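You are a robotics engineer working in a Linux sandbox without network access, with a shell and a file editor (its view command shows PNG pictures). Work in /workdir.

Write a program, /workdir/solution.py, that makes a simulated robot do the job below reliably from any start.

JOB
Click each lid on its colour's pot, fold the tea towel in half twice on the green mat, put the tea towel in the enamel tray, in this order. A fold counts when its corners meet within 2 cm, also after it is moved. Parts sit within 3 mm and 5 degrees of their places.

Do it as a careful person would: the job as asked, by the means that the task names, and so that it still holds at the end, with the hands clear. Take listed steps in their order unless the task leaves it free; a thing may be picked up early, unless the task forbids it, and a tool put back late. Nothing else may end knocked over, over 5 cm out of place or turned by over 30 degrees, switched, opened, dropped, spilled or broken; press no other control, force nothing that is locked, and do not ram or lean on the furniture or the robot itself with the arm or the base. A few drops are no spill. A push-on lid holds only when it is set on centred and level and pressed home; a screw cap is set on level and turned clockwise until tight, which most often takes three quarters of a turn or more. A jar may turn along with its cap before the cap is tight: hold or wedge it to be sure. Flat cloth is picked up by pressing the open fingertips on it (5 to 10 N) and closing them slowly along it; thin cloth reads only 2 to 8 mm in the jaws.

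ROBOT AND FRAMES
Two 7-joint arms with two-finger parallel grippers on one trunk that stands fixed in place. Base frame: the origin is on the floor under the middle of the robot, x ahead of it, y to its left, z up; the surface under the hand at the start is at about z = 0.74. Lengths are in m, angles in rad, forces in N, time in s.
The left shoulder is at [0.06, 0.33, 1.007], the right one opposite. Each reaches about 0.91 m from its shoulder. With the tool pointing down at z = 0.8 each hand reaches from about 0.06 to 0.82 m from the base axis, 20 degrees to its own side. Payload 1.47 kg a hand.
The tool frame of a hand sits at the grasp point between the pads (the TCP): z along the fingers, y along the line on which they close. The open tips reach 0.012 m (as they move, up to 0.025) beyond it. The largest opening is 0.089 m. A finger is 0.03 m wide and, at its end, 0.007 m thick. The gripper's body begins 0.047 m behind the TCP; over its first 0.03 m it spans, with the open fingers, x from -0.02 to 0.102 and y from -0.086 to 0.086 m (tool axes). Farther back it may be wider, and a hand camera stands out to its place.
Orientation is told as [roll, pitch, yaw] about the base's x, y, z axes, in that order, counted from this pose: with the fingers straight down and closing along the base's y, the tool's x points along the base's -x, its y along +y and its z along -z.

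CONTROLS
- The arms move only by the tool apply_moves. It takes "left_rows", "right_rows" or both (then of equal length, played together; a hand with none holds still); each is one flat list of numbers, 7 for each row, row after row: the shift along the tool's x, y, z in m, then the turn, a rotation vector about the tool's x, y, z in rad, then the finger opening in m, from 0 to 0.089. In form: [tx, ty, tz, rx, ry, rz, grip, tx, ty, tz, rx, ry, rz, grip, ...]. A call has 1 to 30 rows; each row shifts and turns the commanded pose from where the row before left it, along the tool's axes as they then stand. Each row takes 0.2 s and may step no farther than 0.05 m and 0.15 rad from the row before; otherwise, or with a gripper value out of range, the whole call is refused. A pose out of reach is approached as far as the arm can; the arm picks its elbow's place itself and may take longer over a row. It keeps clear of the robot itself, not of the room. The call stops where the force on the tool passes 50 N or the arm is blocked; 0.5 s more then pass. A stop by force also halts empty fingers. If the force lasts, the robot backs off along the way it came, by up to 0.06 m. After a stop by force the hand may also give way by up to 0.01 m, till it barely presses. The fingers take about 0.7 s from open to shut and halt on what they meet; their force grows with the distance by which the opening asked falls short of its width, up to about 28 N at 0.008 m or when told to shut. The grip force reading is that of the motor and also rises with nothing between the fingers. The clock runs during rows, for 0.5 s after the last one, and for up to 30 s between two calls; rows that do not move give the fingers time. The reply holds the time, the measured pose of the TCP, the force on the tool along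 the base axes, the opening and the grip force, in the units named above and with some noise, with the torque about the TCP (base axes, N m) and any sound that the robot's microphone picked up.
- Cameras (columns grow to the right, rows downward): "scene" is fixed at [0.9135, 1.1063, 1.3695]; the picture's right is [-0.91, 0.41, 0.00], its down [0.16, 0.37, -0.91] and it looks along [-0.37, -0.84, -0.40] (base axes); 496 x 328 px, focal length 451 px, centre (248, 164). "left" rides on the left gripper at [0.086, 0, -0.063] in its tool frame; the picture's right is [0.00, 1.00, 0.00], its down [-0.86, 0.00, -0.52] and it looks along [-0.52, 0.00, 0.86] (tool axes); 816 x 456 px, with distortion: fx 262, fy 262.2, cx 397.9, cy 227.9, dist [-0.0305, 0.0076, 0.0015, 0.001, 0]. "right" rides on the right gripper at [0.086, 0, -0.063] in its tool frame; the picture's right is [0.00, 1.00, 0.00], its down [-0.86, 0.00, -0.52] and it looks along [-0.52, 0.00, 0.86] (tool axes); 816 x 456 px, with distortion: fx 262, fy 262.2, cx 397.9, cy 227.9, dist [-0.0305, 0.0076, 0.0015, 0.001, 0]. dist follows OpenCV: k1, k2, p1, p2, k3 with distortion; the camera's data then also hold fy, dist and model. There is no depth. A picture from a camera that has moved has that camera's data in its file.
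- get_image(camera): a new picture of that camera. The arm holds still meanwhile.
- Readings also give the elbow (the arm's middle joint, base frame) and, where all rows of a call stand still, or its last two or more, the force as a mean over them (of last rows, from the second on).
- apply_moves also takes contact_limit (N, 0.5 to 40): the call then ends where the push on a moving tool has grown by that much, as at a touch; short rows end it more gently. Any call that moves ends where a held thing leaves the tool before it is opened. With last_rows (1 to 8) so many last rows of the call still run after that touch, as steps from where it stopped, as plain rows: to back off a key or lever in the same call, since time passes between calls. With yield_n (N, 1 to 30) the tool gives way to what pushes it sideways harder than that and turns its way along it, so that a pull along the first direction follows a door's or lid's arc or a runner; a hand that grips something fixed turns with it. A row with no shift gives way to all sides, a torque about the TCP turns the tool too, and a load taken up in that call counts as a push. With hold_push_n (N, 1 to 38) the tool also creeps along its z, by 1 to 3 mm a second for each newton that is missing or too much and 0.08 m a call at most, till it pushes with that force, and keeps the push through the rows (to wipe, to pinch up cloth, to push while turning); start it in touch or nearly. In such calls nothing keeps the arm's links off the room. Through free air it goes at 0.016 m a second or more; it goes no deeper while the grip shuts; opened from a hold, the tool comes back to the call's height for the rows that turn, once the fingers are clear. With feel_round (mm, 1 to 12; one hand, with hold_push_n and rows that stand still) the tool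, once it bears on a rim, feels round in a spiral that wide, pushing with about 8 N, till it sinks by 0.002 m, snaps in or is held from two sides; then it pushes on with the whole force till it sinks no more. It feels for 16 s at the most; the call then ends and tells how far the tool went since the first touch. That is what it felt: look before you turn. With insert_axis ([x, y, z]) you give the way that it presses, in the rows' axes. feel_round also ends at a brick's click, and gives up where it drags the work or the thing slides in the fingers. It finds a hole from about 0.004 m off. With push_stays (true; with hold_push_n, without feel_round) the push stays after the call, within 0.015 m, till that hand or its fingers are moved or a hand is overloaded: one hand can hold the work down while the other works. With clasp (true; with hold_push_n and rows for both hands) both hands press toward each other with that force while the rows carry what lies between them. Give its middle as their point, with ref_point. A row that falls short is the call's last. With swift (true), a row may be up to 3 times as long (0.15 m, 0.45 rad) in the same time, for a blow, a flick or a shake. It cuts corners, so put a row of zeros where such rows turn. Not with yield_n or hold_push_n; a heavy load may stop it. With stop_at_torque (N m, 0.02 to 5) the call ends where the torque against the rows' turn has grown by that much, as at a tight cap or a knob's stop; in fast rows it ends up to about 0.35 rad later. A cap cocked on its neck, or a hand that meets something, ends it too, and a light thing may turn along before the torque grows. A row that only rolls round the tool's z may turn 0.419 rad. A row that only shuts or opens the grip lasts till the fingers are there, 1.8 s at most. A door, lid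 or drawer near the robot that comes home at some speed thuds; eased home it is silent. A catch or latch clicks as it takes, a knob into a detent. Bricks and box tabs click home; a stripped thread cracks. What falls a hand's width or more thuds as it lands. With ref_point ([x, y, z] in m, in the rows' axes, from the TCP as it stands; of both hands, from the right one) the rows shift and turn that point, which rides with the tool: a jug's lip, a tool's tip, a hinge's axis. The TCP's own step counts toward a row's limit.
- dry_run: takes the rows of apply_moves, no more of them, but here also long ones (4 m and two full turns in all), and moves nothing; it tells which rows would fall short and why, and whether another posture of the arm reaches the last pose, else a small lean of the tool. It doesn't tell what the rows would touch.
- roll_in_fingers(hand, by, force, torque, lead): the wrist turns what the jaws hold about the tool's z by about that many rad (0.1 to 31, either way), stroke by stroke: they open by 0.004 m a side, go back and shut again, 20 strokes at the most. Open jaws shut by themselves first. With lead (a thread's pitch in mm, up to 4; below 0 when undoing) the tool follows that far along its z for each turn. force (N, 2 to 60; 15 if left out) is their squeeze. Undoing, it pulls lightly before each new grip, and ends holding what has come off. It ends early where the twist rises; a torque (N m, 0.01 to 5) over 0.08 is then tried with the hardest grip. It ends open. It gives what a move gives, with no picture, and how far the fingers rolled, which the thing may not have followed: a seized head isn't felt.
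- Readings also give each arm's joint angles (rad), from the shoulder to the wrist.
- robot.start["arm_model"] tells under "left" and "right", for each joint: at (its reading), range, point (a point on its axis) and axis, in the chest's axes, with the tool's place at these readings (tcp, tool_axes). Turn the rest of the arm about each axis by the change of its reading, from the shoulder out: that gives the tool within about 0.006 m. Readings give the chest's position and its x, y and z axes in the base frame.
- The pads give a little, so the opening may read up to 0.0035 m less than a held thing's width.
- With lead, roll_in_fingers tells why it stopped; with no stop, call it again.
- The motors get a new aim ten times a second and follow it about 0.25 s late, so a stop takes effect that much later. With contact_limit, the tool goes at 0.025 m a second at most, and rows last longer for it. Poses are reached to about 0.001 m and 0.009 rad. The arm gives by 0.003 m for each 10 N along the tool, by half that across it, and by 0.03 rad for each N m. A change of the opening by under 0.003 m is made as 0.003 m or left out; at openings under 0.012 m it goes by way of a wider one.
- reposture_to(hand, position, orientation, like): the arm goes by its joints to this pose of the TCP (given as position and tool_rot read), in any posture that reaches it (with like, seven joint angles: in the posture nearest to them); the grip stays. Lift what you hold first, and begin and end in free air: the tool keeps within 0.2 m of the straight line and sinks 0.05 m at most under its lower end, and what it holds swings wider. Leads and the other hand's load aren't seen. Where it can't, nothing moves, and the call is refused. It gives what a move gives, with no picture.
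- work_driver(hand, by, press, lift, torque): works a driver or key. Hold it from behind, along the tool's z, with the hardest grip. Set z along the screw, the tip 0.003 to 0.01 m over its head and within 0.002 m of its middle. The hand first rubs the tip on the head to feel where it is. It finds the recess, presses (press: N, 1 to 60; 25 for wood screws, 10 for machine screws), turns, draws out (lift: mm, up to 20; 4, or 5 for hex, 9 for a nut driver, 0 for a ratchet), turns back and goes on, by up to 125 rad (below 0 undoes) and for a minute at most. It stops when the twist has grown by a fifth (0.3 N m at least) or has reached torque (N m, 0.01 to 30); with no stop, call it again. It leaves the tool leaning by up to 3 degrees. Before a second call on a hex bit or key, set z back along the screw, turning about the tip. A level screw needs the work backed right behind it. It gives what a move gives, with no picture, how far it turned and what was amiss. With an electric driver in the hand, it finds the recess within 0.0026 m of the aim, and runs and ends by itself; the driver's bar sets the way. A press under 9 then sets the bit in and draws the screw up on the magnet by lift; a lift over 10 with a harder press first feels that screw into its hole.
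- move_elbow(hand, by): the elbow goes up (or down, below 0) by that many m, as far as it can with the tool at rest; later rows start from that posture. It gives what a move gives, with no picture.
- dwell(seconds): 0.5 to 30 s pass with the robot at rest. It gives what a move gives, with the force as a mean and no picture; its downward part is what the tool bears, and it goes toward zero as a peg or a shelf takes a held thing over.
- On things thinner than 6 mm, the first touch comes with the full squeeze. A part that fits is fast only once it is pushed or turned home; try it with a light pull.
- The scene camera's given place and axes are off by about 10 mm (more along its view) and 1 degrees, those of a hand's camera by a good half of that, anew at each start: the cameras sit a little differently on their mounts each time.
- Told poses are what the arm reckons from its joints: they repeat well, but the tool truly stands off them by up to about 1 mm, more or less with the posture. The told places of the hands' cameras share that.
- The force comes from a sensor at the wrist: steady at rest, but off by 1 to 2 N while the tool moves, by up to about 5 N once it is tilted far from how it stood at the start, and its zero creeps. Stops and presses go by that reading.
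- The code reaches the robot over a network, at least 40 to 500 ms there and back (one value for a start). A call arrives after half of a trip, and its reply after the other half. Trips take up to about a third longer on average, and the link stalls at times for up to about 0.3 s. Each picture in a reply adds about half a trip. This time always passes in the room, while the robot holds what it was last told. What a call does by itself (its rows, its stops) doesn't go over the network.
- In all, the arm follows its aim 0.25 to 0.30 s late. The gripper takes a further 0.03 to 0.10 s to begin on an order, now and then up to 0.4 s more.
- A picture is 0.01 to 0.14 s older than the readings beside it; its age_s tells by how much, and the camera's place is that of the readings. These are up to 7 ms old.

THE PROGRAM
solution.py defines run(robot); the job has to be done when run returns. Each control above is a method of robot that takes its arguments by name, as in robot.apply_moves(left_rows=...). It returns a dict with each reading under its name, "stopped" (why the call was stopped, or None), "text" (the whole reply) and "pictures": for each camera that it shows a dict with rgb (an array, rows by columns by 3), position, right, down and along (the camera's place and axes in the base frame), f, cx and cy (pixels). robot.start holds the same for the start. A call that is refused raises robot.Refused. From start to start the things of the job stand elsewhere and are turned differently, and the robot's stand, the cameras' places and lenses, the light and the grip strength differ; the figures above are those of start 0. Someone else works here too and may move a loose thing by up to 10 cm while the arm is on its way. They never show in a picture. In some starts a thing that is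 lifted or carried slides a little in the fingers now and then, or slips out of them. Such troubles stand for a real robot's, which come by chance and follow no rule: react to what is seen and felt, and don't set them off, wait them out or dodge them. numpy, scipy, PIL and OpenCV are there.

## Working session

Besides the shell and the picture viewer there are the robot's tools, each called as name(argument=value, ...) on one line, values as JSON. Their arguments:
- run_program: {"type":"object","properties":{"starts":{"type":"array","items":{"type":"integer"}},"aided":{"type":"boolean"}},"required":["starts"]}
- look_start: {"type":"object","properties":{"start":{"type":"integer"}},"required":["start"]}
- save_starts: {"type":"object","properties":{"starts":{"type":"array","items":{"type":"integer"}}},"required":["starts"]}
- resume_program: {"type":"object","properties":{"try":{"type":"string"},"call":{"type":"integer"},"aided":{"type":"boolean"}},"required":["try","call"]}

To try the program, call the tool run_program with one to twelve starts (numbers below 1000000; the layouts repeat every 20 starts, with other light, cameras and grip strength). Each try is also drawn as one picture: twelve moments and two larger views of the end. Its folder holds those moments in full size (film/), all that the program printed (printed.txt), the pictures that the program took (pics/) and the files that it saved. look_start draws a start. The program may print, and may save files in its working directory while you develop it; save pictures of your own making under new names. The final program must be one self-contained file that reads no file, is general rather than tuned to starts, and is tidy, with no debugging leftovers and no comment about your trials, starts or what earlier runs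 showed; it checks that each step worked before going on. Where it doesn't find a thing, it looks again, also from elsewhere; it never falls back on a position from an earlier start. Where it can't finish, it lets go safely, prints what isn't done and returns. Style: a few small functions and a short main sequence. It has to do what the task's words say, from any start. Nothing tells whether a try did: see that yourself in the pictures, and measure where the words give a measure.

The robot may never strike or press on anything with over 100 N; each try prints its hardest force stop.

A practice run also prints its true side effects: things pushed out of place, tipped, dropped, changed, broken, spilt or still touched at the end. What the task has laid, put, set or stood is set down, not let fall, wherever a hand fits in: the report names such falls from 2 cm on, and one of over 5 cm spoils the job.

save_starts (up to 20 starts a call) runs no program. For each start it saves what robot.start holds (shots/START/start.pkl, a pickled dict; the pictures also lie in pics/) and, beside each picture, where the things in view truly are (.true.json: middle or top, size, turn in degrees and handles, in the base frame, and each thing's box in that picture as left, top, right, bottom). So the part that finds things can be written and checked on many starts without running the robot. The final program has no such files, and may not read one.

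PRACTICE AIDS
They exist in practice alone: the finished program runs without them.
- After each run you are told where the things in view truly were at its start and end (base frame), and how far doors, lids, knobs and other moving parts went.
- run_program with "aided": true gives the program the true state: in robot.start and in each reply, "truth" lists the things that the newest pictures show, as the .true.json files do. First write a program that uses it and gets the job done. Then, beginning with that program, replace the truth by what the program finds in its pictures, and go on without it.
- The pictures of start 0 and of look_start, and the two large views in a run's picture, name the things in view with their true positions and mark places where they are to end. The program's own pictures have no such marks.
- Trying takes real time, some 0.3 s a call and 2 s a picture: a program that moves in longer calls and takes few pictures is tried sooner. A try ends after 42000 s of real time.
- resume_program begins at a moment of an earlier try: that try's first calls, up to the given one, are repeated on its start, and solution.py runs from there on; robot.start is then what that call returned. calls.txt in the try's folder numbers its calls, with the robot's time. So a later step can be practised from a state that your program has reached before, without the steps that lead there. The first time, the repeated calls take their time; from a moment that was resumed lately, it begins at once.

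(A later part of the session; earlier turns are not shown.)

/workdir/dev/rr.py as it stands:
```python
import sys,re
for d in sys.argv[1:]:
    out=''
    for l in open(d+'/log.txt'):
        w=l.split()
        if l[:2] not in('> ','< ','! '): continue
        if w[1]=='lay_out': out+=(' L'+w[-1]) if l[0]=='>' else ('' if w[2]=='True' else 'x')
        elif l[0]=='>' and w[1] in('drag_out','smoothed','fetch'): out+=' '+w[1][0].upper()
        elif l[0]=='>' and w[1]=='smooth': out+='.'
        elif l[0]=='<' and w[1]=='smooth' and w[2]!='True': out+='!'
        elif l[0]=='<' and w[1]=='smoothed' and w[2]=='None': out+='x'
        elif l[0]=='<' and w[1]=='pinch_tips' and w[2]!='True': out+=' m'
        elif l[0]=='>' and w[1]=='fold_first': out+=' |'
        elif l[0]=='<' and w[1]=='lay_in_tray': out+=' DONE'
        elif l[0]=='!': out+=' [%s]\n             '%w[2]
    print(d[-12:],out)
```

```bash
cd /workdir; cat src/5_*.py src/6_*.py
```

```text
# ---------------------------------------------------------------- first look, and the lids

LID_YAW = 1.5 * PI      # the camera then looks along the table, away from the light
UNDER_TCP = 0.0172      # how far below the TCP the middle of a held lid is
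SEATED = 0.789          # the middle of a lid that sits on its pot


def survey(rig):
    """Finds the mat and calibrates both hand cameras on it."""
    views = [(hand, View(rig.robot.start['pictures'][hand], np.zeros(6), 0)) for hand in HANDS]

    def look(left, right):
        rig.go({'left': [left], 'right': [right]}, swift=True)
        views.extend((hand, rig.view(hand)) for hand in HANDS)

    look(at('left', (0.4, 0.33), 1.1, PI, np.array([0.2, 0])), at('right', (0.45, -0.22), 1.15, -PI, np.array([0.35, 0])))
    calibrate(rig, views)
    look(at('left', rig.mat + [-0.18, 0.39], 0.95, PI / 2), camera_over(rig.mat + [-0.1, -0.05], 0.47, -PI / 2))
    look(camera_over(rig.mat + [-0.03, 0.28], 0.45, PI), camera_over(rig.mat + [-0.05, -0.12], 0.45, -PI))
    look(at('left', rig.mat + [-0.18, 0.57], 0.95, 1.5 * PI), camera_over(rig.mat + [-0.1, -0.1], 0.4, -1.5 * PI))
    calibrate(rig, views)


def look_down(rig, xy, height, yaw=LID_YAW, tip=0.45):
    """The left camera's view from that high above a point."""
    clear = rig.nudged('left', z=max(0, 0.85 - rig.pose('left')[2]))
    rig.go({'left': [clear, camera_over(xy, height, yaw, tip)]}, swift=True)
    return rig.view('left')


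def look_for_set(rig, wanted):
    """The pots and the loose lids; looks from elsewhere too while a wanted lid isn't found."""
    for shift in ((-0.15, 0.49), (-0.1, 0.42), (-0.05, 0.58), (0.05, 0.4)):
        middle = rig.mat + shift
        pots, lids = find_set([look_down(rig, middle + [0, y], 0.36) for y in (0.1, -0.05)], middle)
        if pots and all(colour in lids for colour in wanted):
            break
    if not pots:
        raise Unfinished('the pots are not in sight')
    return pots, lids


def look_closely(rig, colour, shape, xy):
    """The exact place of a lid or pot, seen from straight above; None if it is no longer there."""
    view = look_down(rig, xy, shape.z + 0.17 - TABLE, tip=0.25)
    pose, share = fit_round(view, colour, shape, np.r_[xy, shape.z, 0, 0], np.array([0.02, 0.02, 0.005, 0, 0]))
    return pose[:2] if share > 0.6 else None


def roomy_yaw(xy, lids, pots):
    """The yaw at which the open fingers round this lid keep clear of the other lids and the rack."""
    finger = grid((-0.015, 0.028), (0.016, 0.037), 0.005).reshape(-1, 2)

    def rating(yaw):
        points = xy + np.r_[finger, -finger] @ [towards(yaw), across(towards(yaw))]
        room = [norm(points - place, axis=1).min() - radius
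                for places, radius in ((lids, LID.radius), (pots, 0.036)) for place in places]
        return min(*room, 0.007) - 0.001 * abs(yaw - LID_YAW)

    return max(LID_YAW + np.arange(-12, 4) * 0.2, key=rating)


def touch_down(rig, xy, z, force):
    """Lowers the left hand toward z until it meets something; gives the height that it reached."""
    rig.go({'left': [at('left', xy, z, rig.pose('left')[3])]}, step=0.003, contact_limit=force)
    return rig.pose('left')[2]


def holds_lid(rig):
    return rig.grip['left'] < 2 * LID.radius and abs(rig.gap('left') - 0.043) < 0.005


def pick_lid(rig, colour, xy, yaw):
    """Picks up a lid; gives how far from the TCP the camera has it (toward the yaw, across), or None unless it is held level."""
    rig.go({'left': [at('left', xy, z, yaw) for z in (0.83, 0.797)]}, grip=0.056)
    if touch_down(rig, xy, TABLE + 0.018, 3) > 0.778:
        return None
    rig.go({'left': [at('left', xy, rig.pose('left')[2] + 0.0025, yaw)]})
    rig.fingers(['left'], [0.048, 0.03])
    ahead = (xy - rig.pose('left')[:2]) @ towards(yaw)
    rig.go({'left': [at('left', xy, 0.81, turn) for turn in (yaw, LID_YAW)]}, step=0.02)
    guess = np.r_[rig.pose('left')[:3] - [0, 0, UNDER_TCP], 0, 0]
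    pose, share = fit_round(rig.view('left'), colour, LID, guess, np.array([0.004, 0.004, 0.003, 0.3, 0.3]))
    level = share > 0.25 and norm(pose[3:]) < 0.1 and norm((pose - guess)[:3]) < 0.007
    if holds_lid(rig) and level and rig.gap('left') < 0.0434:
        return np.array([ahead, (pose - guess)[:2] @ across(towards(LID_YAW))])
    return None


def carry_lid(rig, xy, yaw, pots):
    """Carries the lid there, no higher than the pots on its way require."""
    start = rig.pose('left')
    path = np.linspace(start, at('left', xy, 0.8, yaw), int(norm(start[:2] - xy) / 0.025) + 2)
    path[:, 2] = [0.828 if min(norm(pose[:2] - pot) for pot in pots) < 0.075 else 0.81 for pose in path]
    return rig.go({'left': list(path)}) and holds_lid(rig)


def release_lid(rig):
    rig.fingers(['left'], [0.056])
    rig.go({'left': [rig.nudged('left', z=0.03)]}, step=0.02)


def set_lid_down(rig, xy, pots):
    """Sets the lid down flat, to be picked up anew."""
    if carry_lid(rig, xy, LID_YAW, pots):
        touch_down(rig, xy, TABLE + 0.02, 6)
    release_lid(rig)


def seat_lid(rig, xy):
    """Lowers the lid on to its pot, feeling round if it meets the rim; tells whether it sits."""
    rig.go({'left': [at('left', xy, 0.819, rig.pose('left')[3])]})
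    if touch_down(rig, xy, SEATED + UNDER_TCP - 0.005, 4) > SEATED + UNDER_TCP + 0.003:
        rig.play({'left': [[0] * 6 + [rig.grip['left']]] * 3}, hold_push_n=10, feel_round=4)
    return abs(rig.pose('left')[2] - SEATED - UNDER_TCP) < 0.0035


def press_lid(rig, xy, snaps):
    """Presses on the lid with the fingertips until it clicks; tells whether it did."""
    above = {'left': [at('left', xy, SEATED + 0.038, rig.pose('left')[3])]}
    rig.fingers(['left'], [0.02])
    rig.go(above)
    for force in (22, 38, 38):
        if rig.snaps == snaps:
            rig.play({'left': [[0] * 6 + [0.02]] * 8}, hold_push_n=force)
            rig.go(above)
    return rig.snaps > snaps


def fit_lid(rig, colour, pots, lids, flat_places):
    """One go at clicking a lid on its pot; one that isn't held level is set down flat instead."""
    pot = look_closely(rig, colour, POT, pots[colour])
    lid = None if pot is None else look_closely(rig, colour, LID, lids[colour])
    if lid is None:
        return False
    pots.update({other: place + pot - pots[colour] for other, place in pots.items()})
    others = [place for other, place in lids.items() if other != colour]
    offset = pick_lid(rig, colour, lid, roomy_yaw(lid, others, pots.values()))
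    if offset is not None:
        flat_places.append(lid)
        yaw = LID_YAW + heading(long_axis(np.array(list(pots.values())))) - PI / 2
        aim, snaps = pot - frame(towards(yaw)) @ offset, rig.snaps
        if carry_lid(rig, aim, yaw, pots.values()) and (seat_lid(rig, aim) or rig.snaps > snaps):
            release_lid(rig)
            return press_lid(rig, aim, snaps)
    if holds_lid(rig):
        free = [place for place in flat_places if all(norm(place - other) > 0.055 for other in others)]
        set_lid_down(rig, min(free, key=lambda place: norm(place - rig.pose('left')[:2])), pots.values())
    else:
        release_lid(rig)
    return False


def click_lids(rig):
    """Clicks each lid on its pot, the ones near the middle of the rack first."""
    due, flat_places = set(COLOURS), [rig.mat + [-0.17, 0.26], rig.mat + [-0.05, 0.26]]
    pots, lids = look_for_set(rig, due)
    for _ in range(25):
        middle = np.mean(list(pots.values()), 0)
        colour = min(due & set(lids), key=lambda name: norm(lids[name] - middle), default=None)
        if colour and fit_lid(rig, colour, pots, lids, flat_places):
            due.remove(colour)
            del lids[colour]
        else:
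            pots, lids = look_for_set(rig, due)
        if not due & set(lids):
            break
    if due:
        raise Unfinished('no click from these lids: ' + ', '.join(sorted(due)))


# ---------------------------------------------------------------- handling the towel

def work_spot(rig):
    """Where the middle of the towel's near edge is laid: on the mat and in reach of both hands."""
    return max(rig.mat[0] - MAT_HALF[0] + 0.02, 0.37), rig.mat[1] + 0.02


def look_at_mat(rig, spot=None):
    """Lifts both hands clear and looks at the whole mat, or closely at a spot; gives the towel's outline and the view."""
    xy, height = ([max(rig.mat[0] - 0.05, 0.46), rig.mat[1]], 0.5) if spot is None else (spot - [0.02, 0], 0.3)
    aims = {'left': at('left', rig.mat + [-0.1, 0.5], 1.02, PI), 'right': camera_over(xy, height, -PI)}
    rig.go({hand: [rig.nudged(hand, z=max(0, 0.9 - rig.pose(hand)[2])), aims[hand]] for hand in HANDS},
           grip=OPEN, swift=True)
    view = rig.view('right')
    return towel_outline(view, rig.mat, MAT_HALF + 0.1, TABLE + 0.003, rig.mat), view


def squeeze(rig, hands, opening, force):
    """Presses the open fingertips on the cloth and closes them slowly."""
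    gaps = [opening, *np.arange(opening, 0.0135, -0.005), *[0] * 7]
    rig.grip.update(dict.fromkeys(hands, 0))
    rows = [[0.0002 * (-1) ** k, 0, 0, 0, 0, 0, gap] for k, gap in enumerate(gaps)]
    rig.play(dict.fromkeys(hands, rows), hold_push_n=force)


def stroke(rig, outward, openings):
    """Presses the fingertips on the cloth and takes the jaws through these openings: one finger
    stays, the one on the side {hand: outward} strokes the cloth. Then lifts the hands."""
    gaps = [max(rig.grip[min(outward)], 0.009)] * 3
    for opening in openings:
        gaps += [*np.linspace(gaps[-1], opening, int(abs(opening - gaps[-1]) / 0.0055) + 2)[1:], opening]
    rows, gaps = {}, np.array(gaps)
    for hand, way in outward.items():
        pose = rig.pose(hand)
        path = np.c_[np.outer(gaps / 2, way), -0.0115 * (gaps / 0.085) ** 3] @ tool_axes(pose[3], pose[4:])
        path[1::2, 0] += 0.0002
        rows[hand] = np.c_[np.diff(path, axis=0), np.zeros((len(gaps) - 1, 3)), np.where(gaps < 0.01, 0, gaps)[1:]]
    rig.grip.update(dict.fromkeys(outward, openings[-1]))
    rig.play(rows, hold_push_n=6)
    rig.go({hand: [rig.pose(hand) + [0, 0, 0.04, 0, 0, 0]] for hand in outward})


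def come_down(rig, poses, opening):
    rig.go({hand: [at(hand, pose, pose[2] + 0.06, pose[3])] for hand, pose in poses.items()}, grip=opening, swift=True)
    rig.go({hand: [pose] for hand, pose in poses.items()}, step=0.016)


def pinch(rig, spots, opening=0.045, force=7):
    """Pinches up the cloth at {hand: (xy, yaw)}; tells whether every hand got some."""
    come_down(rig, {hand: touching(hand, xy, TABLE + 0.03, yaw) for hand, (xy, yaw) in spots.items()}, opening)
    squeeze(rig, spots, opening, force)
    return rig.holds(*spots)


def stroke_outward(rig, spots, openings, tilt=0.0):
    """Strokes the cloth from {hand: (xy, inward)}; the jaws come down at the first of the openings."""
    poses = {}
    for hand, (xy, inward) in spots.items():
        poses[hand] = touching(hand, xy, TABLE + 0.029, yaw_closing_along(hand, heading(inward), xy), -0.035 * inward)
        poses[hand][4:] -= tilt * inward
    come_down(rig, poses, openings[0])
    stroke(rig, {hand: -inward for hand, (_, inward) in spots.items()}, openings[1:])


def smooth(rig, corners):
    """Pulls the creases out of corners {hand: (tip, inward)}, and bends down those that stand up
    again; tells whether they lie flat."""
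    for inset, openings, tilt in ((0.028, (0.045, 0.085), 0), (0.04, (0.014, 0.085), 0.035)):
        stroke_outward(rig, {hand: (tip + inset * inward, inward) for hand, (tip, inward) in corners.items()}, openings, tilt)
    for inset in (0.043, 0.041, 0.044, 0.042, None):
        seen = {hand: corner_close_up(rig.view(hand), *corner) for hand, corner in corners.items()}
        corners = {hand: (place, corners[hand][1]) for hand, (place, lift) in seen.items() if lift > 0.005}
        if not corners or not inset:
            return all(lift < 0.009 for _, lift in seen.values())
        stroke_outward(rig, {hand: (place + inset * inward, inward) for hand, (place, inward) in corners.items()},
                       (0.014, 0.044, 0.023, 0.085))


def pinch_tips(rig, found, turn):
    """Pinches {hand: tip}, a little deeper after a miss; the wrists keep room for a later turn."""
    for inset in (0.024, 0.033):
        pinch(rig, {hand: (pinch_point(tip, inset), yaw_closing_along(hand, heading(tip.inward), tip.place, turn))
                    for hand, tip in found.items() if not rig.holds(hand)})
        if rig.holds(*found):
            return True
    return False


def let_go(rig, hands, onward=(0, 0)):
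    rig.fingers(hands, [0.015, 0.028])
    rig.go({hand: [rig.nudged(hand, *onward, 0.03)] for hand in hands}, step=0.015)


def put_down(rig):
    """Lowers whatever cloth is still held on to the mat and opens the hands."""
    for hand in HANDS:
        pose = rig.pose(hand)
        if rig.holds(hand) and pose[2] > TABLE + 0.06:
            spot = [work_spot(rig)[0] + 0.1, rig.mat[1] + 0.12 * SIDE[hand]]
            rig.go({hand: [at(hand, spot, pose[2], pose[3]), at(hand, spot, TABLE + 0.045, pose[3])]})
    shut = [hand for hand in HANDS if rig.grip[hand] == 0]
    if shut:
        let_go(rig, shut)


def drag_out(rig, tip):
    """Lifts the towel by one tip, so that it falls open, and trails it along the mat."""
    turn = (PI / 2 - heading(tip.inward) + PI / 2) % PI - PI / 2
    if pinch_tips(rig, {'right': tip}, turn):
        x, y, yaw = work_spot(rig)[0] + 0.1, rig.mat[1], rig.pose('right')[3]
        lift = [rig.nudged('right', z=0.02), at('right', (tip.place + rig.mat) / 2, 1.05, yaw),
                at('right', (x + 0.04, y + 0.23), 1.31, yaw + turn)]
        path = ((x + 0.04, y + 0.23), 1.27), ((x, y - 0.24), 0.8), ((x, y - 0.27), 0.775)
        if rig.go({'right': lift}):
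            rig.go({'right': [at('right', spot, z, yaw + turn) for spot, z in path]})
    put_down(rig)


def lay_out(rig, depth, slack, way):
    """Lifts what both hands hold, draws it taut and lays it on the mat, moving along x that way (1 or -1)."""
    left, right = rig.pose('left'), rig.pose('right')
    span, turn = norm(left[:2] - right[:2]) - 0.012, PI / 2 - heading(left - right)
    yaw = {'left': left[3] + turn, 'right': right[3] + turn}

    def poses(*path):
        return {hand: [at(hand, (x, middle + SIDE[hand] * span / 2), z, yaw[hand]) for x, z in path]
                for hand in HANDS}

    (near, middle), closer = work_spot(rig), 0.006 * unit(left - right)[:2]
    ways = poses((near + 0.05, TABLE + depth + 0.09))
    for hand in HANDS:
        ways[hand][:0] = [rig.nudged(hand, *(-SIDE[hand] * closer), height) for height in (0.015, 0.08)]
    if not rig.go(ways) or not rig.holds(*HANDS):
        return False
    rig.go({'right': [rig.nudged('right', y=-0.09)]}, step=0.005, contact_limit=2)
    span = rig.pose('left')[1] - rig.pose('right')[1] - slack
    if depth > SHORT / 2:     # held by a diagonal, the towel hangs less deep
        depth -= np.interp(span, (0.425, 0.465), (0, 0.08))
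    farthest = 0.06 + np.sqrt(0.85 ** 2 - (middle - 0.13) ** 2)
    start, end = (near - 0.11, near + depth) if way > 0 else (min(near + depth + 0.135, farthest), near + 0.025)
    top = TABLE + depth + 0.035
    path = (start, top + 0.04), (start + 0.01 * way, top), (end - 0.04 * way, TABLE + 0.055), (end, TABLE + 0.034)
    if not rig.holds(*HANDS) or not rig.go(poses(*path)) or not rig.holds(*HANDS):
        return False
    if way > 0 or depth < SHORT / 2:
        let_go(rig, HANDS, (0.025 * way, 0))
    else:
        closing = {hand: across(towards(yaw[hand])) for hand in HANDS}
        stroke(rig, {hand: line * np.sign(line @ [-1, SIDE[hand]]) for hand, line in closing.items()}, [0.055])
    rig.free_edge = -way
    return True


def free_edge(rig, sheet):
    return sheet.near if rig.free_edge < 0 else sheet.far


def lies_flat(rig, outline):
    sheet = as_sheet(outline)
    return (abs(sheet.length - LONG) < 0.015 and sheet.along[1] > 0.9 and sheet.widths.min() > SHORT - 0.035
            and fit_line(free_edge(rig, sheet))[2] < 0.005)


def smoothed(rig, outline):
    """Smooths the corners of the spread towel; gives its outline once they all lie flat and square, else None."""
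    due = sheet_corners(outline)
    for _ in range(2):
        for edge in sorted({edge for _, edge in due}):
            if not smooth(rig, {hand: due[hand, edge][:2] for hand in HANDS if (hand, edge) in due}):
                return None
        outline, _ = look_at_mat(rig)
        if not len(outline) or not lies_flat(rig, outline):
            return None
        widths = as_sheet(outline).widths
        pleated = {'left': widths[-3:].min() < SHORT - 0.008, 'right': widths[:3].min() < SHORT - 0.008}
        due = {(hand, edge): corner for (hand, edge), corner in sheet_corners(outline).items() if corner[2] > 0.009 or pleated[hand]}
        if not due:
            return outline
    return None


def fetch(rig):
    """Brings a towel that lies in or beside the tray back to the mat."""
    view = look_down(rig, rig.mat + [0, 0.45], 0.36, PI)
    outline = towel_outline(view, view.place[:2], np.array([0.3, 0.3]), TRAY_FLOOR, rig.mat)
    if not len(outline):
        raise Unfinished('the towel is not in sight')
    xy = outline.mean(0)
    rig.go({'left': [at('left', xy, 0.85, PI)]}, grip=0.06)
    touch_down(rig, xy, TABLE + 0.015, 3)
    squeeze(rig, ['left'], 0.06, 7)
    rig.go({'left': [at('left', xy, 1.15, PI)], 'right': [parked('right')]})
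    put_down(rig)


def spread(rig, tangled):
    """Spreads the towel on the mat and gives its outline; a tangled one is first shaken out."""
    pair, turn_over, in_vain = None, False, 3 * tangled
    for _ in range(30):
        outline, view = look_at_mat(rig)
        found = [tip for tip in tips(outline, view) if (abs(pinch_point(tip) - rig.mat) < MAT_HALF + [0.01, -0.005]).all()]
        if not found:
            fetch(rig)
            continue
        if lies_flat(rig, outline) and not turn_over:
            outline, turn_over = smoothed(rig, outline), True
            if outline is not None:
                return outline
            continue
        in_vain = 0 if area(outline) > 0.095 else in_vain + 1
        pair = None if in_vain > 3 or pair and area(outline) < 0.05 else best_pair(outline, found)
        if pair:
            neat = not in_vain and lies_beyond(outline, pair) and not turn_over
            if pinch_tips(rig, pair, PI / 2 - heading(pair['left'].place - pair['right'].place)):
                lay_out(rig, SHORT - 0.03, 0.01, -1 if neat else 1)
            put_down(rig)
        else:
            drag_out(rig, max(found, key=lambda tip: tip.clean + 2 * norm(tip.place - outline.mean(0))
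                              - 20 * max(norm(from_shoulder('right', pinch_point(tip))) - 0.71, 0)))
            in_vain = 0
        turn_over = False
    raise Unfinished('the towel could not be spread out')
```

```bash
cd /workdir; cat src/7_*.py src/8_*.py; cat dev/wrap.py dev/full.sh dev/nl.sh dev/mk.sh
```

```text
# ---------------------------------------------------------------- folding the towel and laying it in the tray

OVERHANG = 0.024    # how far the towel is slid over the table's edge, to be taken by its faces
SLANT = 0.75        # the lean with which one finger gets under it there
HOLD = 0.05         # how far from the corners the left hand holds the ends of the folded towel


def look_for_edge(rig):
    for x in (-0.12, 0):
        rig.go({'right': [camera_over(rig.mat + [x, -MAT_HALF[1] - 0.03], 0.25, -PI)]}, swift=True)
        rig.edge = find_edge(rig.view('right'), rig.mat)
        if rig.edge is not None:
            return
    raise Unfinished("the table's edge is not in sight")


def look_for_tray(rig):
    """The tray, and the view that shows it."""
    for shift in ((0, 0.49), (0.06, 0.56), (-0.05, 0.42)):
        view = look_down(rig, rig.mat + shift, 0.34, PI)
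        tray = find_tray(view)
        if tray:
            return tray, view
    raise Unfinished('the tray is not in sight')


def fold_first(rig, outline):
    """Lifts the spread towel by the ends of its long middle line and lays it down doubled; gives its box."""
    sheet = as_sheet(outline)
    middle = free_edge(rig, sheet) + rig.free_edge * across(sheet.along) * SHORT / 2
    turn = PI / 2 - heading(sheet.along)
    spots = {}
    for hand, end in zip(HANDS, (middle[-3:], middle[:3])):
        outward = SIDE[hand] * sheet.along
        xy = exit_point(outline, end.mean(0), outward) - 0.022 * outward
        spots[hand] = xy, yaw_closing_along(hand, heading(across(outward)), xy, turn)
    if not pinch(rig, spots) or not lay_out(rig, SHORT / 2 - 0.01, 0.005, -1):
        raise Unfinished('the towel left the fingers in the first fold')
    strip = folded(look_at_mat(rig, np.add(work_spot(rig), [0.02 + SHORT / 4, 0]))[0], LONG, 0.012)
    if not strip:
        raise Unfinished('the edges of the first fold do not meet')
    return strip


def slide(rig, start, end, turn):
    """Presses the right fingertips on the cloth, and moves and turns it with them."""
    first, last = [touching('right', xy, TABLE + 0.022, yaw - 1.5 * PI) for xy, yaw in ((start, -turn), (end, 0))]
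    come_down(rig, {'right': first}, 0.085)
    path = np.linspace(first, last, int(max(norm(end - start) / 0.012, abs(turn) / 0.1, 3)) + 2)
    rig.play({'right': [[0.0002 * (-1) ** k, 0, 0, 0, 0, 0, 0.085] for k in range(6)]}, hold_push_n=5)
    rig.play({'right': [row(a, b, 0.085) for a, b in zip(path, path[1:])]}, hold_push_n=5)


def slide_to_edge(rig, box, x, along, lever):
    """Slides the folded towel, pressing it that far along from its middle, until it overhangs the
    table's edge at x, turned this way; gives its box there."""
    def depth(of):
        return abs(along @ LEFTWARD) * of.length + abs(across(along) @ LEFTWARD) * of.width

    aim = np.array([x, rig.edge - OVERHANG + depth(box) / 2])
    for _ in range(4):
        turn = heading(along @ frame(box.along))
        if abs(box.middle[1] - aim[1]) < 0.005 and abs(turn) < 0.045:
            return box
        slide(rig, box.middle + lever * box.along, aim + lever * along, turn)
        outline, _ = look_at_mat(rig, aim)
        seen = fit_box(outline) if len(outline) else None
        if not seen or abs(seen.length - box.length) + abs(seen.width - box.width) > 0.035:
            break
        drooping = depth(box) - depth(seen)
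        box = box._replace(middle=seen.middle - drooping / 2 * LEFTWARD, along=seen.along * np.sign(seen.along @ along))
    raise Unfinished("the towel could not be slid to the table's edge")


def shut_along(rig, hand, pose_for, opening):
    """Shuts the jaws slowly while the hand follows pose_for(gap); tells whether they got the cloth."""
    gaps = [*np.linspace(opening, 0.013, 8)[1:], 0, 0, 0, 0, 0]
    poses = [rig.pose(hand), *(pose_for(max(gap, 0.005)) for gap in gaps)]
    rig.grip[hand] = 0
    rig.play({hand: [row(a, b, gap) for a, b, gap in zip(poses, poses[1:], gaps)]})
    return rig.holds(hand)


def take_overhang(rig, x, yaw):
    """Brings one finger up under the cloth that overhangs the table's edge and shuts the jaws on it."""
    def lower_tip(y, z, gap=0.075):
        point = np.array([x, rig.edge + y, TABLE + z]) + gap / 2 * np.array([0, np.cos(SLANT), np.sin(SLANT)])
        return fingertips(point, yaw, SLANT * LEFTWARD, gap)

    for low in (-0.028, -0.036):
        rig.go({'right': [lower_tip(-0.05, 0.07)]}, grip=0.075, swift=True)
        rig.go({'right': [lower_tip(-0.04, low), lower_tip(-0.006, low)]}, step=0.03)
        rig.go({'right': [lower_tip(-0.005, 0.003)]}, step=0.012)
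        if shut_along(rig, 'right', lambda gap: lower_tip(-0.004, 0.005, gap), 0.075):
            return
        rig.go({'right': [lower_tip(-0.05, 0.04, 0.015)]}, grip=0.015)
    raise Unfinished("the towel could not be taken at the table's edge")


def turn_over_end(rig, strip, start):
    """Carries the end that is held at this point over like a page, and lays it on the other end."""
    travel = strip.along * (2 * (strip.middle - start) @ strip.along - 0.008)
    twist = 2 * heading(strip.along) - PI

    def pose(share, height, lean):
        turn = twist * min(share, 1)
        return fingertips(np.r_[start + share * travel, TABLE + height], turn - PI, lean * towards(PI / 2 + turn))

    arc = (0.04, 0.051, 0.7), (0.25, 0.13, 0.3), (0.5, 0.15, -0.1), (0.75, 0.11, -0.5), (0.93, 0.06, -0.7)
    if not (rig.go({'right': [pose(*stop) for stop in arc]}, step=0.028)
            and rig.go({'right': [pose(1, 0.015, -0.7)]}, step=0.015) and rig.holds('right')):
        raise Unfinished('the towel left the fingers in the second fold')
    rig.fingers(['right'], [0.014])
    rig.go({'right': [pose(1.08, 0.02, -0.7), pose(1.15, 0.06, -0.7)]}, step=0.012)


def fold_second(rig, strip):
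    """Folds the doubled towel end on end; gives its box, with 'along' toward the ends."""
    strip = slide_to_edge(rig, strip, max(rig.mat[0] - 0.14, 0.42), LEFTWARD, -0.13)
    start = np.array([strip.middle[0] - strip.along[0] * strip.length / 2 + 0.005, rig.edge - 0.004])
    take_overhang(rig, start[0], -PI)
    turn_over_end(rig, strip, start)
    outline, view = look_at_mat(rig, end_of(strip) - LONG / 4 * strip.along)
    packet = folded(outline, LONG / 2, 0.018)
    if not packet or top_layer_off(view, packet, end_of(strip), TABLE + 0.01) > 0.014:
        raise Unfinished('the ends of the second fold do not meet')
    return packet


def hand_over(rig, x, outward):
    """Lifts the folded towel by the corners held at the table's edge, and passes it to the left hand,
    in which it will hang straight when that leans outward by so much."""
    corners = np.array([max(0.45, rig.mat[0] - 0.15), min(-0.02, rig.mat[1] + 0.2), TABLE + 0.31])
    tilt = 0.85
    ends, side = np.array([0, np.sin(tilt), -np.cos(tilt)]), np.array([0, -np.cos(tilt), -np.sin(tilt)])

    def right(depth):
        return fingertips(corners + 0.025 * side + depth * ends, -1.5 * PI, tilt * LEFTWARD)

    def left(depth, gap=0.06):
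        return fingertips(corners + HOLD * ends + depth * side, 1.5 * PI, (tilt + outward - PI / 2) * LEFTWARD, gap)

    lift = [fingertips(np.array([x + dx, rig.edge + y, TABLE + z]), -turn * PI, SLANT * LEFTWARD)
            for dx, y, z, turn in ((0, 0.01, 0.05, 2), (-0.04, 0.07, 0.2, 1.8), (-0.06, 0.14, 0.28, 1.5))]
    if rig.go({'right': [*lift, right(0.024)]}, step=0.042) and rig.holds('right'):
        rig.go({'left': [left(-0.1)]}, grip=0.06, swift=True)
        for depth in (0.024, 0.04):
            rig.go({'left': [left(-0.025), left(depth)]}, grip=0.06, step=0.025)
            if shut_along(rig, 'left', lambda gap: left(depth, gap), 0.06):
                rig.fingers(['right'], [0.02])
                rig.go({'right': [right(-0.036)]}, step=0.02)
                rig.go({'right': [parked('right')]}, swift=True)
                return
    raise Unfinished('the towel could not be passed to the left hand')


def lower_into(rig, tray, outward):
    """Trails the towel that hangs in the left hand over the tray's rim, which keeps it spread, and lays it down inside."""
    def pose(along, height, lean=0.6):
        xy = tray.middle + frame(tray.along) @ [along, SHORT / 4 - HOLD]
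        yaw = heading(tray.along) + (PI + lean * outward) / 2
        return fingertips(np.r_[xy, TRAY_FLOOR + height], yaw, -frame(tray.along) @ [lean, outward])

    down = (-0.27, 0.17), (0.035, 0.05), (0.055, 0.03)
    if not (rig.go({'left': [pose(-0.28, 0.24)]}) and rig.holds('left')
            and rig.go({'left': [pose(*stop) for stop in down]}, step=0.024)):
        raise Unfinished('the towel left the fingers on its way to the tray')
    rig.go({'left': [pose(0.08, 0.017)]}, step=0.005, contact_limit=6)
    rig.fingers(['left'], [0.016])
    rig.go({'left': [pose(0.108, 0.026, 0.55), pose(0.12, 0.06, 0.3)]}, step=0.012)


def lay_in_tray(rig, packet):
    """Takes the folded towel by its corners, lays it in the tray and makes sure that it lies there folded."""
    packet = slide_to_edge(rig, packet, max(rig.mat[0] - 0.18, 0.35), np.array([1.0, 0]), 0)
    tray, _ = look_for_tray(rig)
    x = (end_of(packet) - across(packet.along) * packet.width / 2)[0] - 0.025
    outward = norm(needed_lean('left', tray.middle, TRAY_FLOOR + 0.2))
    take_overhang(rig, x, -2 * PI)
    hand_over(rig, x, outward)
    lower_into(rig, tray, outward)
    tray, view = look_for_tray(rig)
    outline = towel_outline(view, tray.middle, np.array([0.2, 0.24]), TRAY_FLOOR + 0.006, rig.mat)
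    packet = folded(outline, LONG / 2, 0.025)
    if not packet or top_layer_off(view, packet, end_of(packet), TRAY_FLOOR + 0.008) > 0.0115:
        raise Unfinished('the towel does not lie folded in the tray')
    if (abs((outline - tray.middle) @ frame(tray.along)) > np.divide(TRAY_SIZE, 2)).any():
        raise Unfinished("the towel hangs over the tray's rim")


def fold_and_stow(rig):
    """Folds the towel twice and lays it in the tray; after a mishap it starts again from spreading it."""
    look_for_edge(rig)
    for attempt in range(5):
        outline = spread(rig, tangled=attempt > 0)
        try:
            lay_in_tray(rig, fold_second(rig, fold_first(rig, outline)))
            return
        except Unfinished as mishap:
            last_mishap = mishap
        put_down(rig)
    raise last_mishap


# ---------------------------------------------------------------- the job

def run(robot):
    rig = Rig(robot)
    to_do = ['click the lids on their pots', 'fold the tea towel twice and put it in the tray']
    try:
        survey(rig)
        for step in (click_lids, fold_and_stow):
            step(rig)
            del to_do[0]
    except (Unfinished, robot.Refused) as trouble:
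        put_down(rig)
        rig.go({hand: [rig.nudged(hand, z=max(0, 0.9 - rig.pose(hand)[2]))] for hand in HANDS})
        print(f'Not done: {"; ".join(to_do)} ({trouble}).')


# ======== development wrapper
import pickle as _pickle, time as _time
_LOG = open('log.txt', 'w'); LIDLOG = [False]
def log(*a): print(*a, file=_LOG, flush=True)
def _short(v):
    if isinstance(v, np.ndarray): return str(v.round(4).tolist()) if v.size < 13 else '<%s>' % (v.shape,)
    if isinstance(v, (float, np.floating)): return '%.4f' % v
    if isinstance(v, dict): return '{' + ', '.join('%s: %s' % (k, _short(x)) for k, x in v.items()) + '}'
    if isinstance(v, (list, tuple)): return '(' + ', '.join(map(_short, v[:8])) + ')'
    if isinstance(v, (Rig, View)): return type(v).__name__
    return str(v)
def _towel(r):
    T = [x for x in r.get('truth') or [] if x['name'] == 'tea towel']
    if not T: return ''
    C = np.array(T[0]['own_corners'])
    return 'D%s Z%s C%s' % ([int(1e3 * norm(C[i] - C[j])) for i, j in ((0, 3), (1, 2), (0, 1), (2, 3), (0, 2), (1, 3))], [int(round(1e3 * (z - 0.74))) for z in C[:, 2]], str(np.round(1e3 * C).astype(int).tolist()).replace(' ', ''))
class _Proxy:
    def __init__(s, robot): s._r = robot; s.start = robot.start; s.Refused = robot.Refused; s.n = 0; s.k = 0; s.rig = None
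    def __getattr__(s, name):
        f = getattr(s._r, name)
        if name == 'dry_run': return f
        def call(**kw):
            t = _time.time(); r = f(**kw); s.k += 1
            if name == 'get_image':
                s.n += 1; _pickle.dump(r, open('shot%03d_%s.pkl' % (s.n, kw['camera']), 'wb'))
                T = [x for x in r.get('truth') or [] if x['name'] == 'tea towel']; extra = ''
                if T:
                    C = np.array(T[0]['own_corners'])
                    extra = '%s open %.2f d %s' % (C.tolist(), T[0]['lies_open'], [int(1e3 * norm(C[i] - C[j])) for i, j in ((0, 3), (1, 2), (0, 1), (2, 3), (0, 2), (1, 3))])
                if LIDLOG[0]: extra = ' '.join('%s t%d' % (x['centre'], x['tilt']) for x in sorted(r.get('truth') or [], key=lambda x: x.get('centre', [0, 0])[1]) if x['name'] in ('pot lid', 'finger paint set'))
                log('  #%d shot%03d_%s' % (s.k, s.n, kw['camera']), extra)
            else:
                hs = [h for h in HANDS if h + '_rows' in kw or kw.get('hand') == h]
                log('  #%d t=%.1f real %.0f' % (s.k, r['time_s'], _time.time() - t), *['%s %s %s F%s gap %.4f %s' % (h[0], r[h + '_position'], np.round(r[h + '_tool_rot'], 2).tolist(), r[h + '_wrist_force'], r[h + '_finger_gap'], r[h + '_gripper_force']) for h in hs],
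                    {k: v for k, v in kw.items() if 'rows' not in k and k != 'swift'} or '', r['stopped'] or '', *[l for l in r['text'].split('\n') if 'heard' in l or 'short' in l or 'felt' in l or 'feel' in l], '' if LIDLOG[0] else _towel(r))
            return r
        return call
def _trace(name):
    f = globals()[name]
    def g(*a, **kw):
        log('>', name, ', '.join(_short(x) for x in a if not isinstance(x, (Rig, View))))
        if name == 'click_lids': LIDLOG[0] = True
        try: r = f(*a, **kw)
        except Unfinished as e: log('! MISHAP', name, e); raise
        finally:
            if name == 'click_lids': LIDLOG[0] = False
        log('<', name, _short(r))
        if name == 'true_up': log('mount', a[0].mount['left'].round(4))
        if name == 'calibrate': log('cast', a[0].cast); log('mat', np.r_[a[0].mount['left'], a[0].mount['right'], a[0].mat].round(4))
        return r
    globals()[name] = g
for _n in TRACE: _trace(_n)
_run = run
def run(robot):
    try: _run(_Proxy(robot))
    except Unfinished as e: log('UNFINISHED', e)
    except Exception:
        import traceback; log(traceback.format_exc()); raise
#!/bin/bash
cd /workdir; cat src/8_main.py $1 > /tmp/x.py
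dev/mk.sh /tmp/x.py "calibrate click_lids look_for_set fit_lid pick_lid seat_lid press_lid look_for_edge spread fetch lay_out drag_out smooth corner_close_up smoothed pinch_tips best_pair fold_first fold_second slide_to_edge folded top_layer_off take_overhang turn_over_end hand_over find_tray lower_into lay_in_tray $2"
#!/bin/bash
# no-lid build: nl.sh ROUNDS ATTEMPTS [extra...]
cd /workdir; r=$1; a=$2; shift; shift; cat dev/nolid.py "$@" > /tmp/extra.py; dev/full.sh /tmp/extra.py
sed -i "s/for _ in range(30):/for _ in range($r):/; s/for attempt in range(5):/for attempt in range($a):/" solution.py
#!/bin/bash
# usage: mk.sh main.py "traced names"
cd /workdir; { cat src/[0-7]_*.py; cat $1; echo "TRACE = '$2'.split()"; cat dev/wrap.py; } > solution.py; python3 -m pyflakes solution.py 2>/dev/null; python3 -c "import ast;ast.parse(open('/workdir/solution.py').read())"
```

```bash
cd /workdir; cat dev/tab.py; ls runs | tail -40; python3 dev/tab.py runs/08[4-7]_*
```

```text
"""every attempt: flat z by NL FL FR NR, then the corner vectors after each fold and in the tray"""
import sys,re,numpy as np
def C(l):
    m=re.search(r' C(\[\[.*\]\])',l)
    if m: return np.array(eval(m.group(1)),float)
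    m=re.search(r'shot\d+_\w+ (\[\[.*\]\])',l)
    if m: return np.array(eval(m.group(1)))*1e3
def mx(c,k=3): return max(np.linalg.norm((a-b)[:k]) for a in c for b in c)
def fmt(v): return '('+','.join('%3d'%round(x) for x in v)+')'
for d in sys.argv[1:]:
    last=None; s=None
    for l in open(d+'/log.txt'):
        c=C(l)
        if c is not None: last=c
        if last is None: continue
        if l.startswith('> fold_first'):
            r=last-last.mean(0); o=[int(np.argmax(r[:,:2]@w)) for w in((-1,1),(1,1),(1,-1),(-1,-1))]; s='%s_%s z %s'%(d[-12:-9],d[-3:],fmt(last[o,2]-740))
        elif s and l.startswith('< turn_over_end'):
            c=last[o]; s+=' F2 '+''.join(fmt(v-c[0]) for v in c[1:])+' %2d'%round(mx(c))
        elif s and l.startswith('< lower_into'):
            c=last[o]; s+=' T '+''.join(fmt(v-c[0]) for v in c[1:])+' %2d/%2d'%(round(mx(c)),round(mx(c,2)))
        elif s and l.startswith(('< lay_in_tray','! MISHAP')): print(s,l[9:24] if l[0]=='!' else ''); s=None
077_start165
077_start166
077_start167
077_start169
077_start171
077_start174
077_start177
077_start178
078_start178
079_start178
080_start178
081_start178
082_start178
083_start180
083_start181
083_start182
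083_start183
083_start185
083_start186
083_start187
083_start189
083_start191
083_start194
083_start197
083_start198
084_start183
085_start183
086_start183
087_start200
087_start201
087_start202
087_start203
087_start205
087_start206
087_start207
087_start209
087_start211
087_start214
087_start217
087_start218
087_200 z (  1,  4,  1,  1) F2 (  2,  5,  2)(  1, -3,  8)( -5,  6,  5) 11 T ( -3,  6, -1)( -6,  1, -5)( -4,  7, -6) 10/ 8 
087_201 z (  3,  4,  1,  1) F2 (  3, -2,  4)( -1, -7, 11)( -5, -5, 10) 13 T ( -4, -1, -8)( -4, -4, -9)( -4, -3,-11) 12/ 6 
087_202 z (  1, 10,  6,  1) F2 (  6,  0,  6)(  6,  2,  8)( -1, -6, 10) 12 T (-10, -3, -4)(-12,  0, -5)(-12, -6, -9) 16/13 
087_203 z (  2,  1,  4,  1) F2 ( -1,  0,  2)( -3, -2,  5)( -8,  5, 14) 17 T ( -4,  4, -1)( -4,  6, -4)( -5, 11,-14) 18/12 
087_205 z (  1,  3,  1,  1) F2 (  3, -4,  6)(  5, -3, 11)(  3, -3, 13) 14 T ( -5, -3, -7)( -9, -1, -9)(-10, -3,-10) 14/10 
087_206 z (  1,  6,  1,  1) F2 (  2,  0,  5)( -1, -6,  9)( -3, -2, 11) 12 T ( -5,  2, -3)( -6, -3, -7)( -6,  0, -9) 11/ 7 
087_207 z (  1, 10,  1,  3) F2 (  5, -9,  0)(  8, -3,  6)( -1,-15,  6) 16 fold_second the
087_207 z (  1,  1,  1,  1) F2 ( 17,  7,  9)( 17,  0,  7)( 17,  0,  9) 20 T (-10,  2, -2)(-13, -5, -5)(-13, -7, -6) 16/15 
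087_209 z (  1, 13,  2,  1) F2 (  3, -6,  3)(  1, -5,  4)(  0,-15,  6) 16 fold_second the
087_211 z (  1,  5,  6,  1) F2 (  2, -4,  1)(  0, -2,  2)( -8, -4,  7) 12 T ( -6, -6,  1)( -6, -3,  1)( -7, -5, -7) 11/ 9 lay_in_tray the
087_211 z ( 14,  1,  1,  8) F2 (  5,  0,  3)( -9, -7, 10)(-13, -4, 35) 38 T (-11,  4, -9)(  0, -4,-16)(-14,  9,-18) 25/19 
087_214 z (  3,  1,  1,  1) F2 (  3, -1,  1)( -3,  3,  9)( -7,  3, 12) 15 T ( -6,  0, -1)( -4,  4,-10)( -2,  5,-11) 12/ 6 
087_217 z (  6,  9,  7,  5) F2 (  1, -7,  5)(  3, -8,  9)( -2,-18, 18) 26 fold_second the
087_217 z (  2,  5,  5,  1) F2 (  1, -8,  4)( -3, -4, 12)( -5,-11, 13) 18 T ( -6, -6, -7)( -4, -1, -6)( -3, -8, -9) 12/ 9 
```

```bash
cd /workdir; python3 dev/rr.py runs/087_*; cat dev/p0.py dev/l0.py dev/boot.py dev/xc.py dev/nolid.py dev/rounds.py; nproc
```

```text
087_start200  D L1 L1 L1 L1 L-1 L1 S.. | L-1 DONE
087_start201  D L1 L1 L-1 S.. | L-1 DONE
087_start202  D L1 D D L1 L1 L-1 S.. | L-1 DONE
087_start203  D L1 L1 L-1 L-1x L1 S.. | L-1 DONE
087_start205  D L1 L1 L-1 S.. | L-1 DONE
087_start206  D L1 L1 L-1 S.. | L-1 DONE
087_start207  D D D L1 L1 L-1 S...x L1 L-1x L1 L1 L-1 S.. | L-1 [fold_second]
              D L1 L1 L-1 S....x L1 S.. | L-1 DONE
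087_start209  D D L1 L1 L-1 L1 S.. | L-1 [fold_second]
              D L1 L1 L1 L-1x D L1 L1 L1 D L1 L1 L1 D [spread]
             
087_start211  D L1 L-1 S....x L1 L-1 S..!x L1 L-1x S.. | L-1 [lay_in_tray]
              F D D L1 L1 L-1 S.. | L-1 DONE
087_start214  D L1 D L1 L1 L1 L-1 L-1 L-1 L-1 L-1 L-1 L1 S.. | L-1 DONE
087_start217  D L1 L1 L-1 L1 L-1 S.. | L-1 [fold_second]
              D D D L1 L1 L1 L-1 L1 S..!x L1x L-1 S.. | L-1 DONE
087_start218  D L1 L1 L-1 L1 S....x L1 L-1 S..!x L1x D L1 L1 L1 [spread]
             
exec(open('/workdir/dev/l0.py').read())
import re
from v import sheet
def rig_of(rundir):
    L = open('/workdir/runs/%s/log.txt' % rundir).read(); x = np.array(re.findall(r'\nmat \[([^\]]*)\]', L)[-1].split(), float)
    m = re.findall(r"\ncast .*?\[(.*?)\].*?\[(.*?)\]", L)
    cast = dict(zip(HANDS, [np.array(c.split(','), float) for c in m[-1]])) if m else {'left': np.array([0.04, -0.02]), 'right': np.array([0.0, 0.0])}
    return {'left': x[:6], 'right': x[6:12]}, cast, x[12:14]
def shot(d, n, base=None):
    f = glob.glob('/workdir/runs/%s/shot%03d_*.pkl' % (d, n))[0]; h = f.split('_')[-1][:-4]
    r = pickle.load(open(f, 'rb')); mount, cast, mat = rig_of(base or d)
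    T = [x for x in r.get('truth') or [] if x['name'] == 'tea towel']
    return View(r['pictures'][h], mount[h], cast[h]), (np.array(T[0]['own_corners']) if T else None)
def plan(view, centre, half, z, cell=0.0005, marks=()):
    cells = grid(np.array(centre) - half, np.array(centre) + half, cell)
    im = view.read(view.rgb, cells, z)[::-1, ::-1, ::-1].clip(0, 255).astype(np.uint8).copy()
    for p, col in marks:
        i = (np.array(centre) + half - p[:2]) / cell
        cv2.circle(im, (int(round(i[1])), int(round(i[0]))), 2, col, -1)
    return im
COL = [(0, 0, 255), (255, 0, 0), (255, 255, 0), (255, 0, 255)]   # c0 red, c1 blue, c2 cyan, c3 magenta
import sys,glob,pickle,time,os; sys.path.insert(0,'/workdir/dev')
import numpy as np
for f in sorted(glob.glob('/workdir/src/[0-7]_*.py')): exec(compile(open(f).read(),f,'exec'))
np.set_printoptions(precision=2,suppress=True,linewidth=220,sign=' ')
class R0:
    def __init__(s,st): s.start=st
def load(d,n,ncal):
    s=int(d.split('start')[1]); st=pickle.load(open(f'/workdir/shots/{s}/start.pkl','rb'))
    rig=Rig(R0(st)); V=[(h,st['pictures'][h]) for h in HANDS]; TT=[]
    for f in sorted(glob.glob(f'/workdir/runs/{d}/shot*.pkl'))[:n]:
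        r=pickle.load(open(f,'rb')); h=f.split('_')[-1][:-4]
        if h=='scene': continue
        V.append((h,r['pictures'][h])); TT+=r['truth']
    cf=f'/tmp/cal_{d}_{ncal}.pkl'
    if os.path.exists(cf): rig.mount,rig.cast,rig.mat=pickle.load(open(cf,'rb'))
    else:
        calibrate(rig,[(h,View(p,np.zeros(6),0)) for h,p in V[:ncal+2]]); pickle.dump((rig.mount,rig.cast,rig.mat),open(cf,'wb'))
    V=[(h,View(p,rig.mount[h],rig.cast[h])) for h,p in V]
    mat=np.array([t for t in TT if t['name']=='green mat'][0]['top'])
    L={tuple(t['centre']):t['tilt'] for t in TT if t['name']=='pot lid'}
    L=dict(zip(('pink','black','green','red','white'),sorted(L.items(),key=lambda a:a[0][1])))
    P={c:mat[:2]+[-0.115,0.49+k*0.056] for c,k in zip(('pink','black','green','red','white'),(0,2,-1,-2,1))}
    return rig,V,mat,L,P
import re as _re, os as _os
def boot(robot, rundir):
    L = open('/workdir/runs/%s/log.txt' % rundir).read(); x = np.array(_re.findall(r'\nmat \[([^\]]*)\]', L)[-1].split(), float)
    rig = Rig(robot); rig.mount = {'left': x[:6], 'right': x[6:12]}; rig.mat = x[12:14]
    m = _re.findall(r"\ncast .*?\[(.*?)\].*?\[(.*?)\]", L)
    rig.cast = dict(zip(HANDS, [np.array(c.split(','), float) for c in m[-1]])) if m else {'left': np.array([0.04, -0.02]), 'right': np.array([0.0, 0.0])}
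    for h in HANDS: rig.grip[h] = 0 if rig.gap(h) < 0.013 else rig.gap(h)
    return rig
def run(robot):
    rig = boot(robot, BASE); rig.edge = EDGE
    tray = TRAY; x = X0
    outward = 0
    take_overhang(rig, x, -2 * PI)
    hand_over(rig, x, outward)
    go = rig.go
    def go2(ways, **kw):
        P = ways['left']
        if len(P) == 3: P = [P[0], 0.7 * P[0] + 0.3 * P[1], 0.4 * P[0] + 0.6 * P[1], P[1], P[2]]
        else: return go(ways, **kw)
        rig.view('left')
        for p in P:
            r = go({'left': [p]}, **kw); rig.view('left')
        return r
    rig.go = go2
    lower_into(rig, tray, outward)
    rig.go = go
    look_for_tray(rig)
import os as _os2
START = int(_os2.getcwd().split('start')[-1])
def click_lids(rig): pass
import sys
exec(open('/workdir/dev/p0.py').read())
def rounds(d):
    L=open('/workdir/runs/%s/log.txt'%d).read().split('\n'); out=[]; on=False; sm=False
    for l in L:
        if l.startswith('> spread'): on=True
        if l.startswith(('< spread','UNFIN','! MISHAP spread')): on=False
        if l.startswith('> smooth '): sm=True
        if l.startswith('< smooth '): sm=False
        m=re.search(r'shot(\d+)_right',l)
        if on and m and not sm: out.append([int(m.group(1)),''])
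        elif on and out and l[:2] in('> ','< '):
            w=l.split()
            if w[1]=='lay_out': out[-1][1]+=('L'+w[-1]) if l[0]=='>' else ('' if w[2]=='True' else 'x')
            elif l[0]=='>' and w[1] in('drag_out','smooth','fetch'): out[-1][1]+=w[1][0].upper()
            elif l[0]=='<' and w[1]=='smooth' and w[2]!='True': out[-1][1]+='!'
            elif l[0]=='<' and w[1]=='pinch_tips' and w[2]!='True': out[-1][1]+='m'
    return out
if __name__=='__main__':
    ims=[];labs=[]
    for d in sys.argv[3:]:
        mat=rig_of(d)[2]
        for n,act in rounds(d):
            v,C=shot(d,n); o=towel_outline(v,mat,MAT_HALF+0.1,TABLE+0.003,mat)
            c=(o.max(0)+o.min(0))/2 if len(o) else mat; half=np.array([0.22,0.29]); cell=float(sys.argv[2])
            im=plan(v,c,half,TABLE+0.003,cell,[] if C is None else [(p,k) for p,k in zip(C,COL)])
            if len(o):
                f=tips(o,v); p=best_pair(o,f)
                for t in f:
                    i=(c+half-t.place)/cell; cv2.circle(im,(int(i[1]),int(i[0])),7,(255,255,255) if p and any(t is q for q in p.values()) else (0,0,0),1)
                    if t.clean>0.3: j=i-t.long_edge*0.05/cell; cv2.line(im,(int(i[1]),int(i[0])),(int(j[1]),int(j[0])),(255,0,255),1)
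            ims.append(im); labs.append('%s/%d %s %.2f'%(d.split('start')[1],n,act,area(o)/LONG/SHORT if len(o) else 0))
    sheet(ims,int(sys.argv[1]),1.0,labs)
2
```

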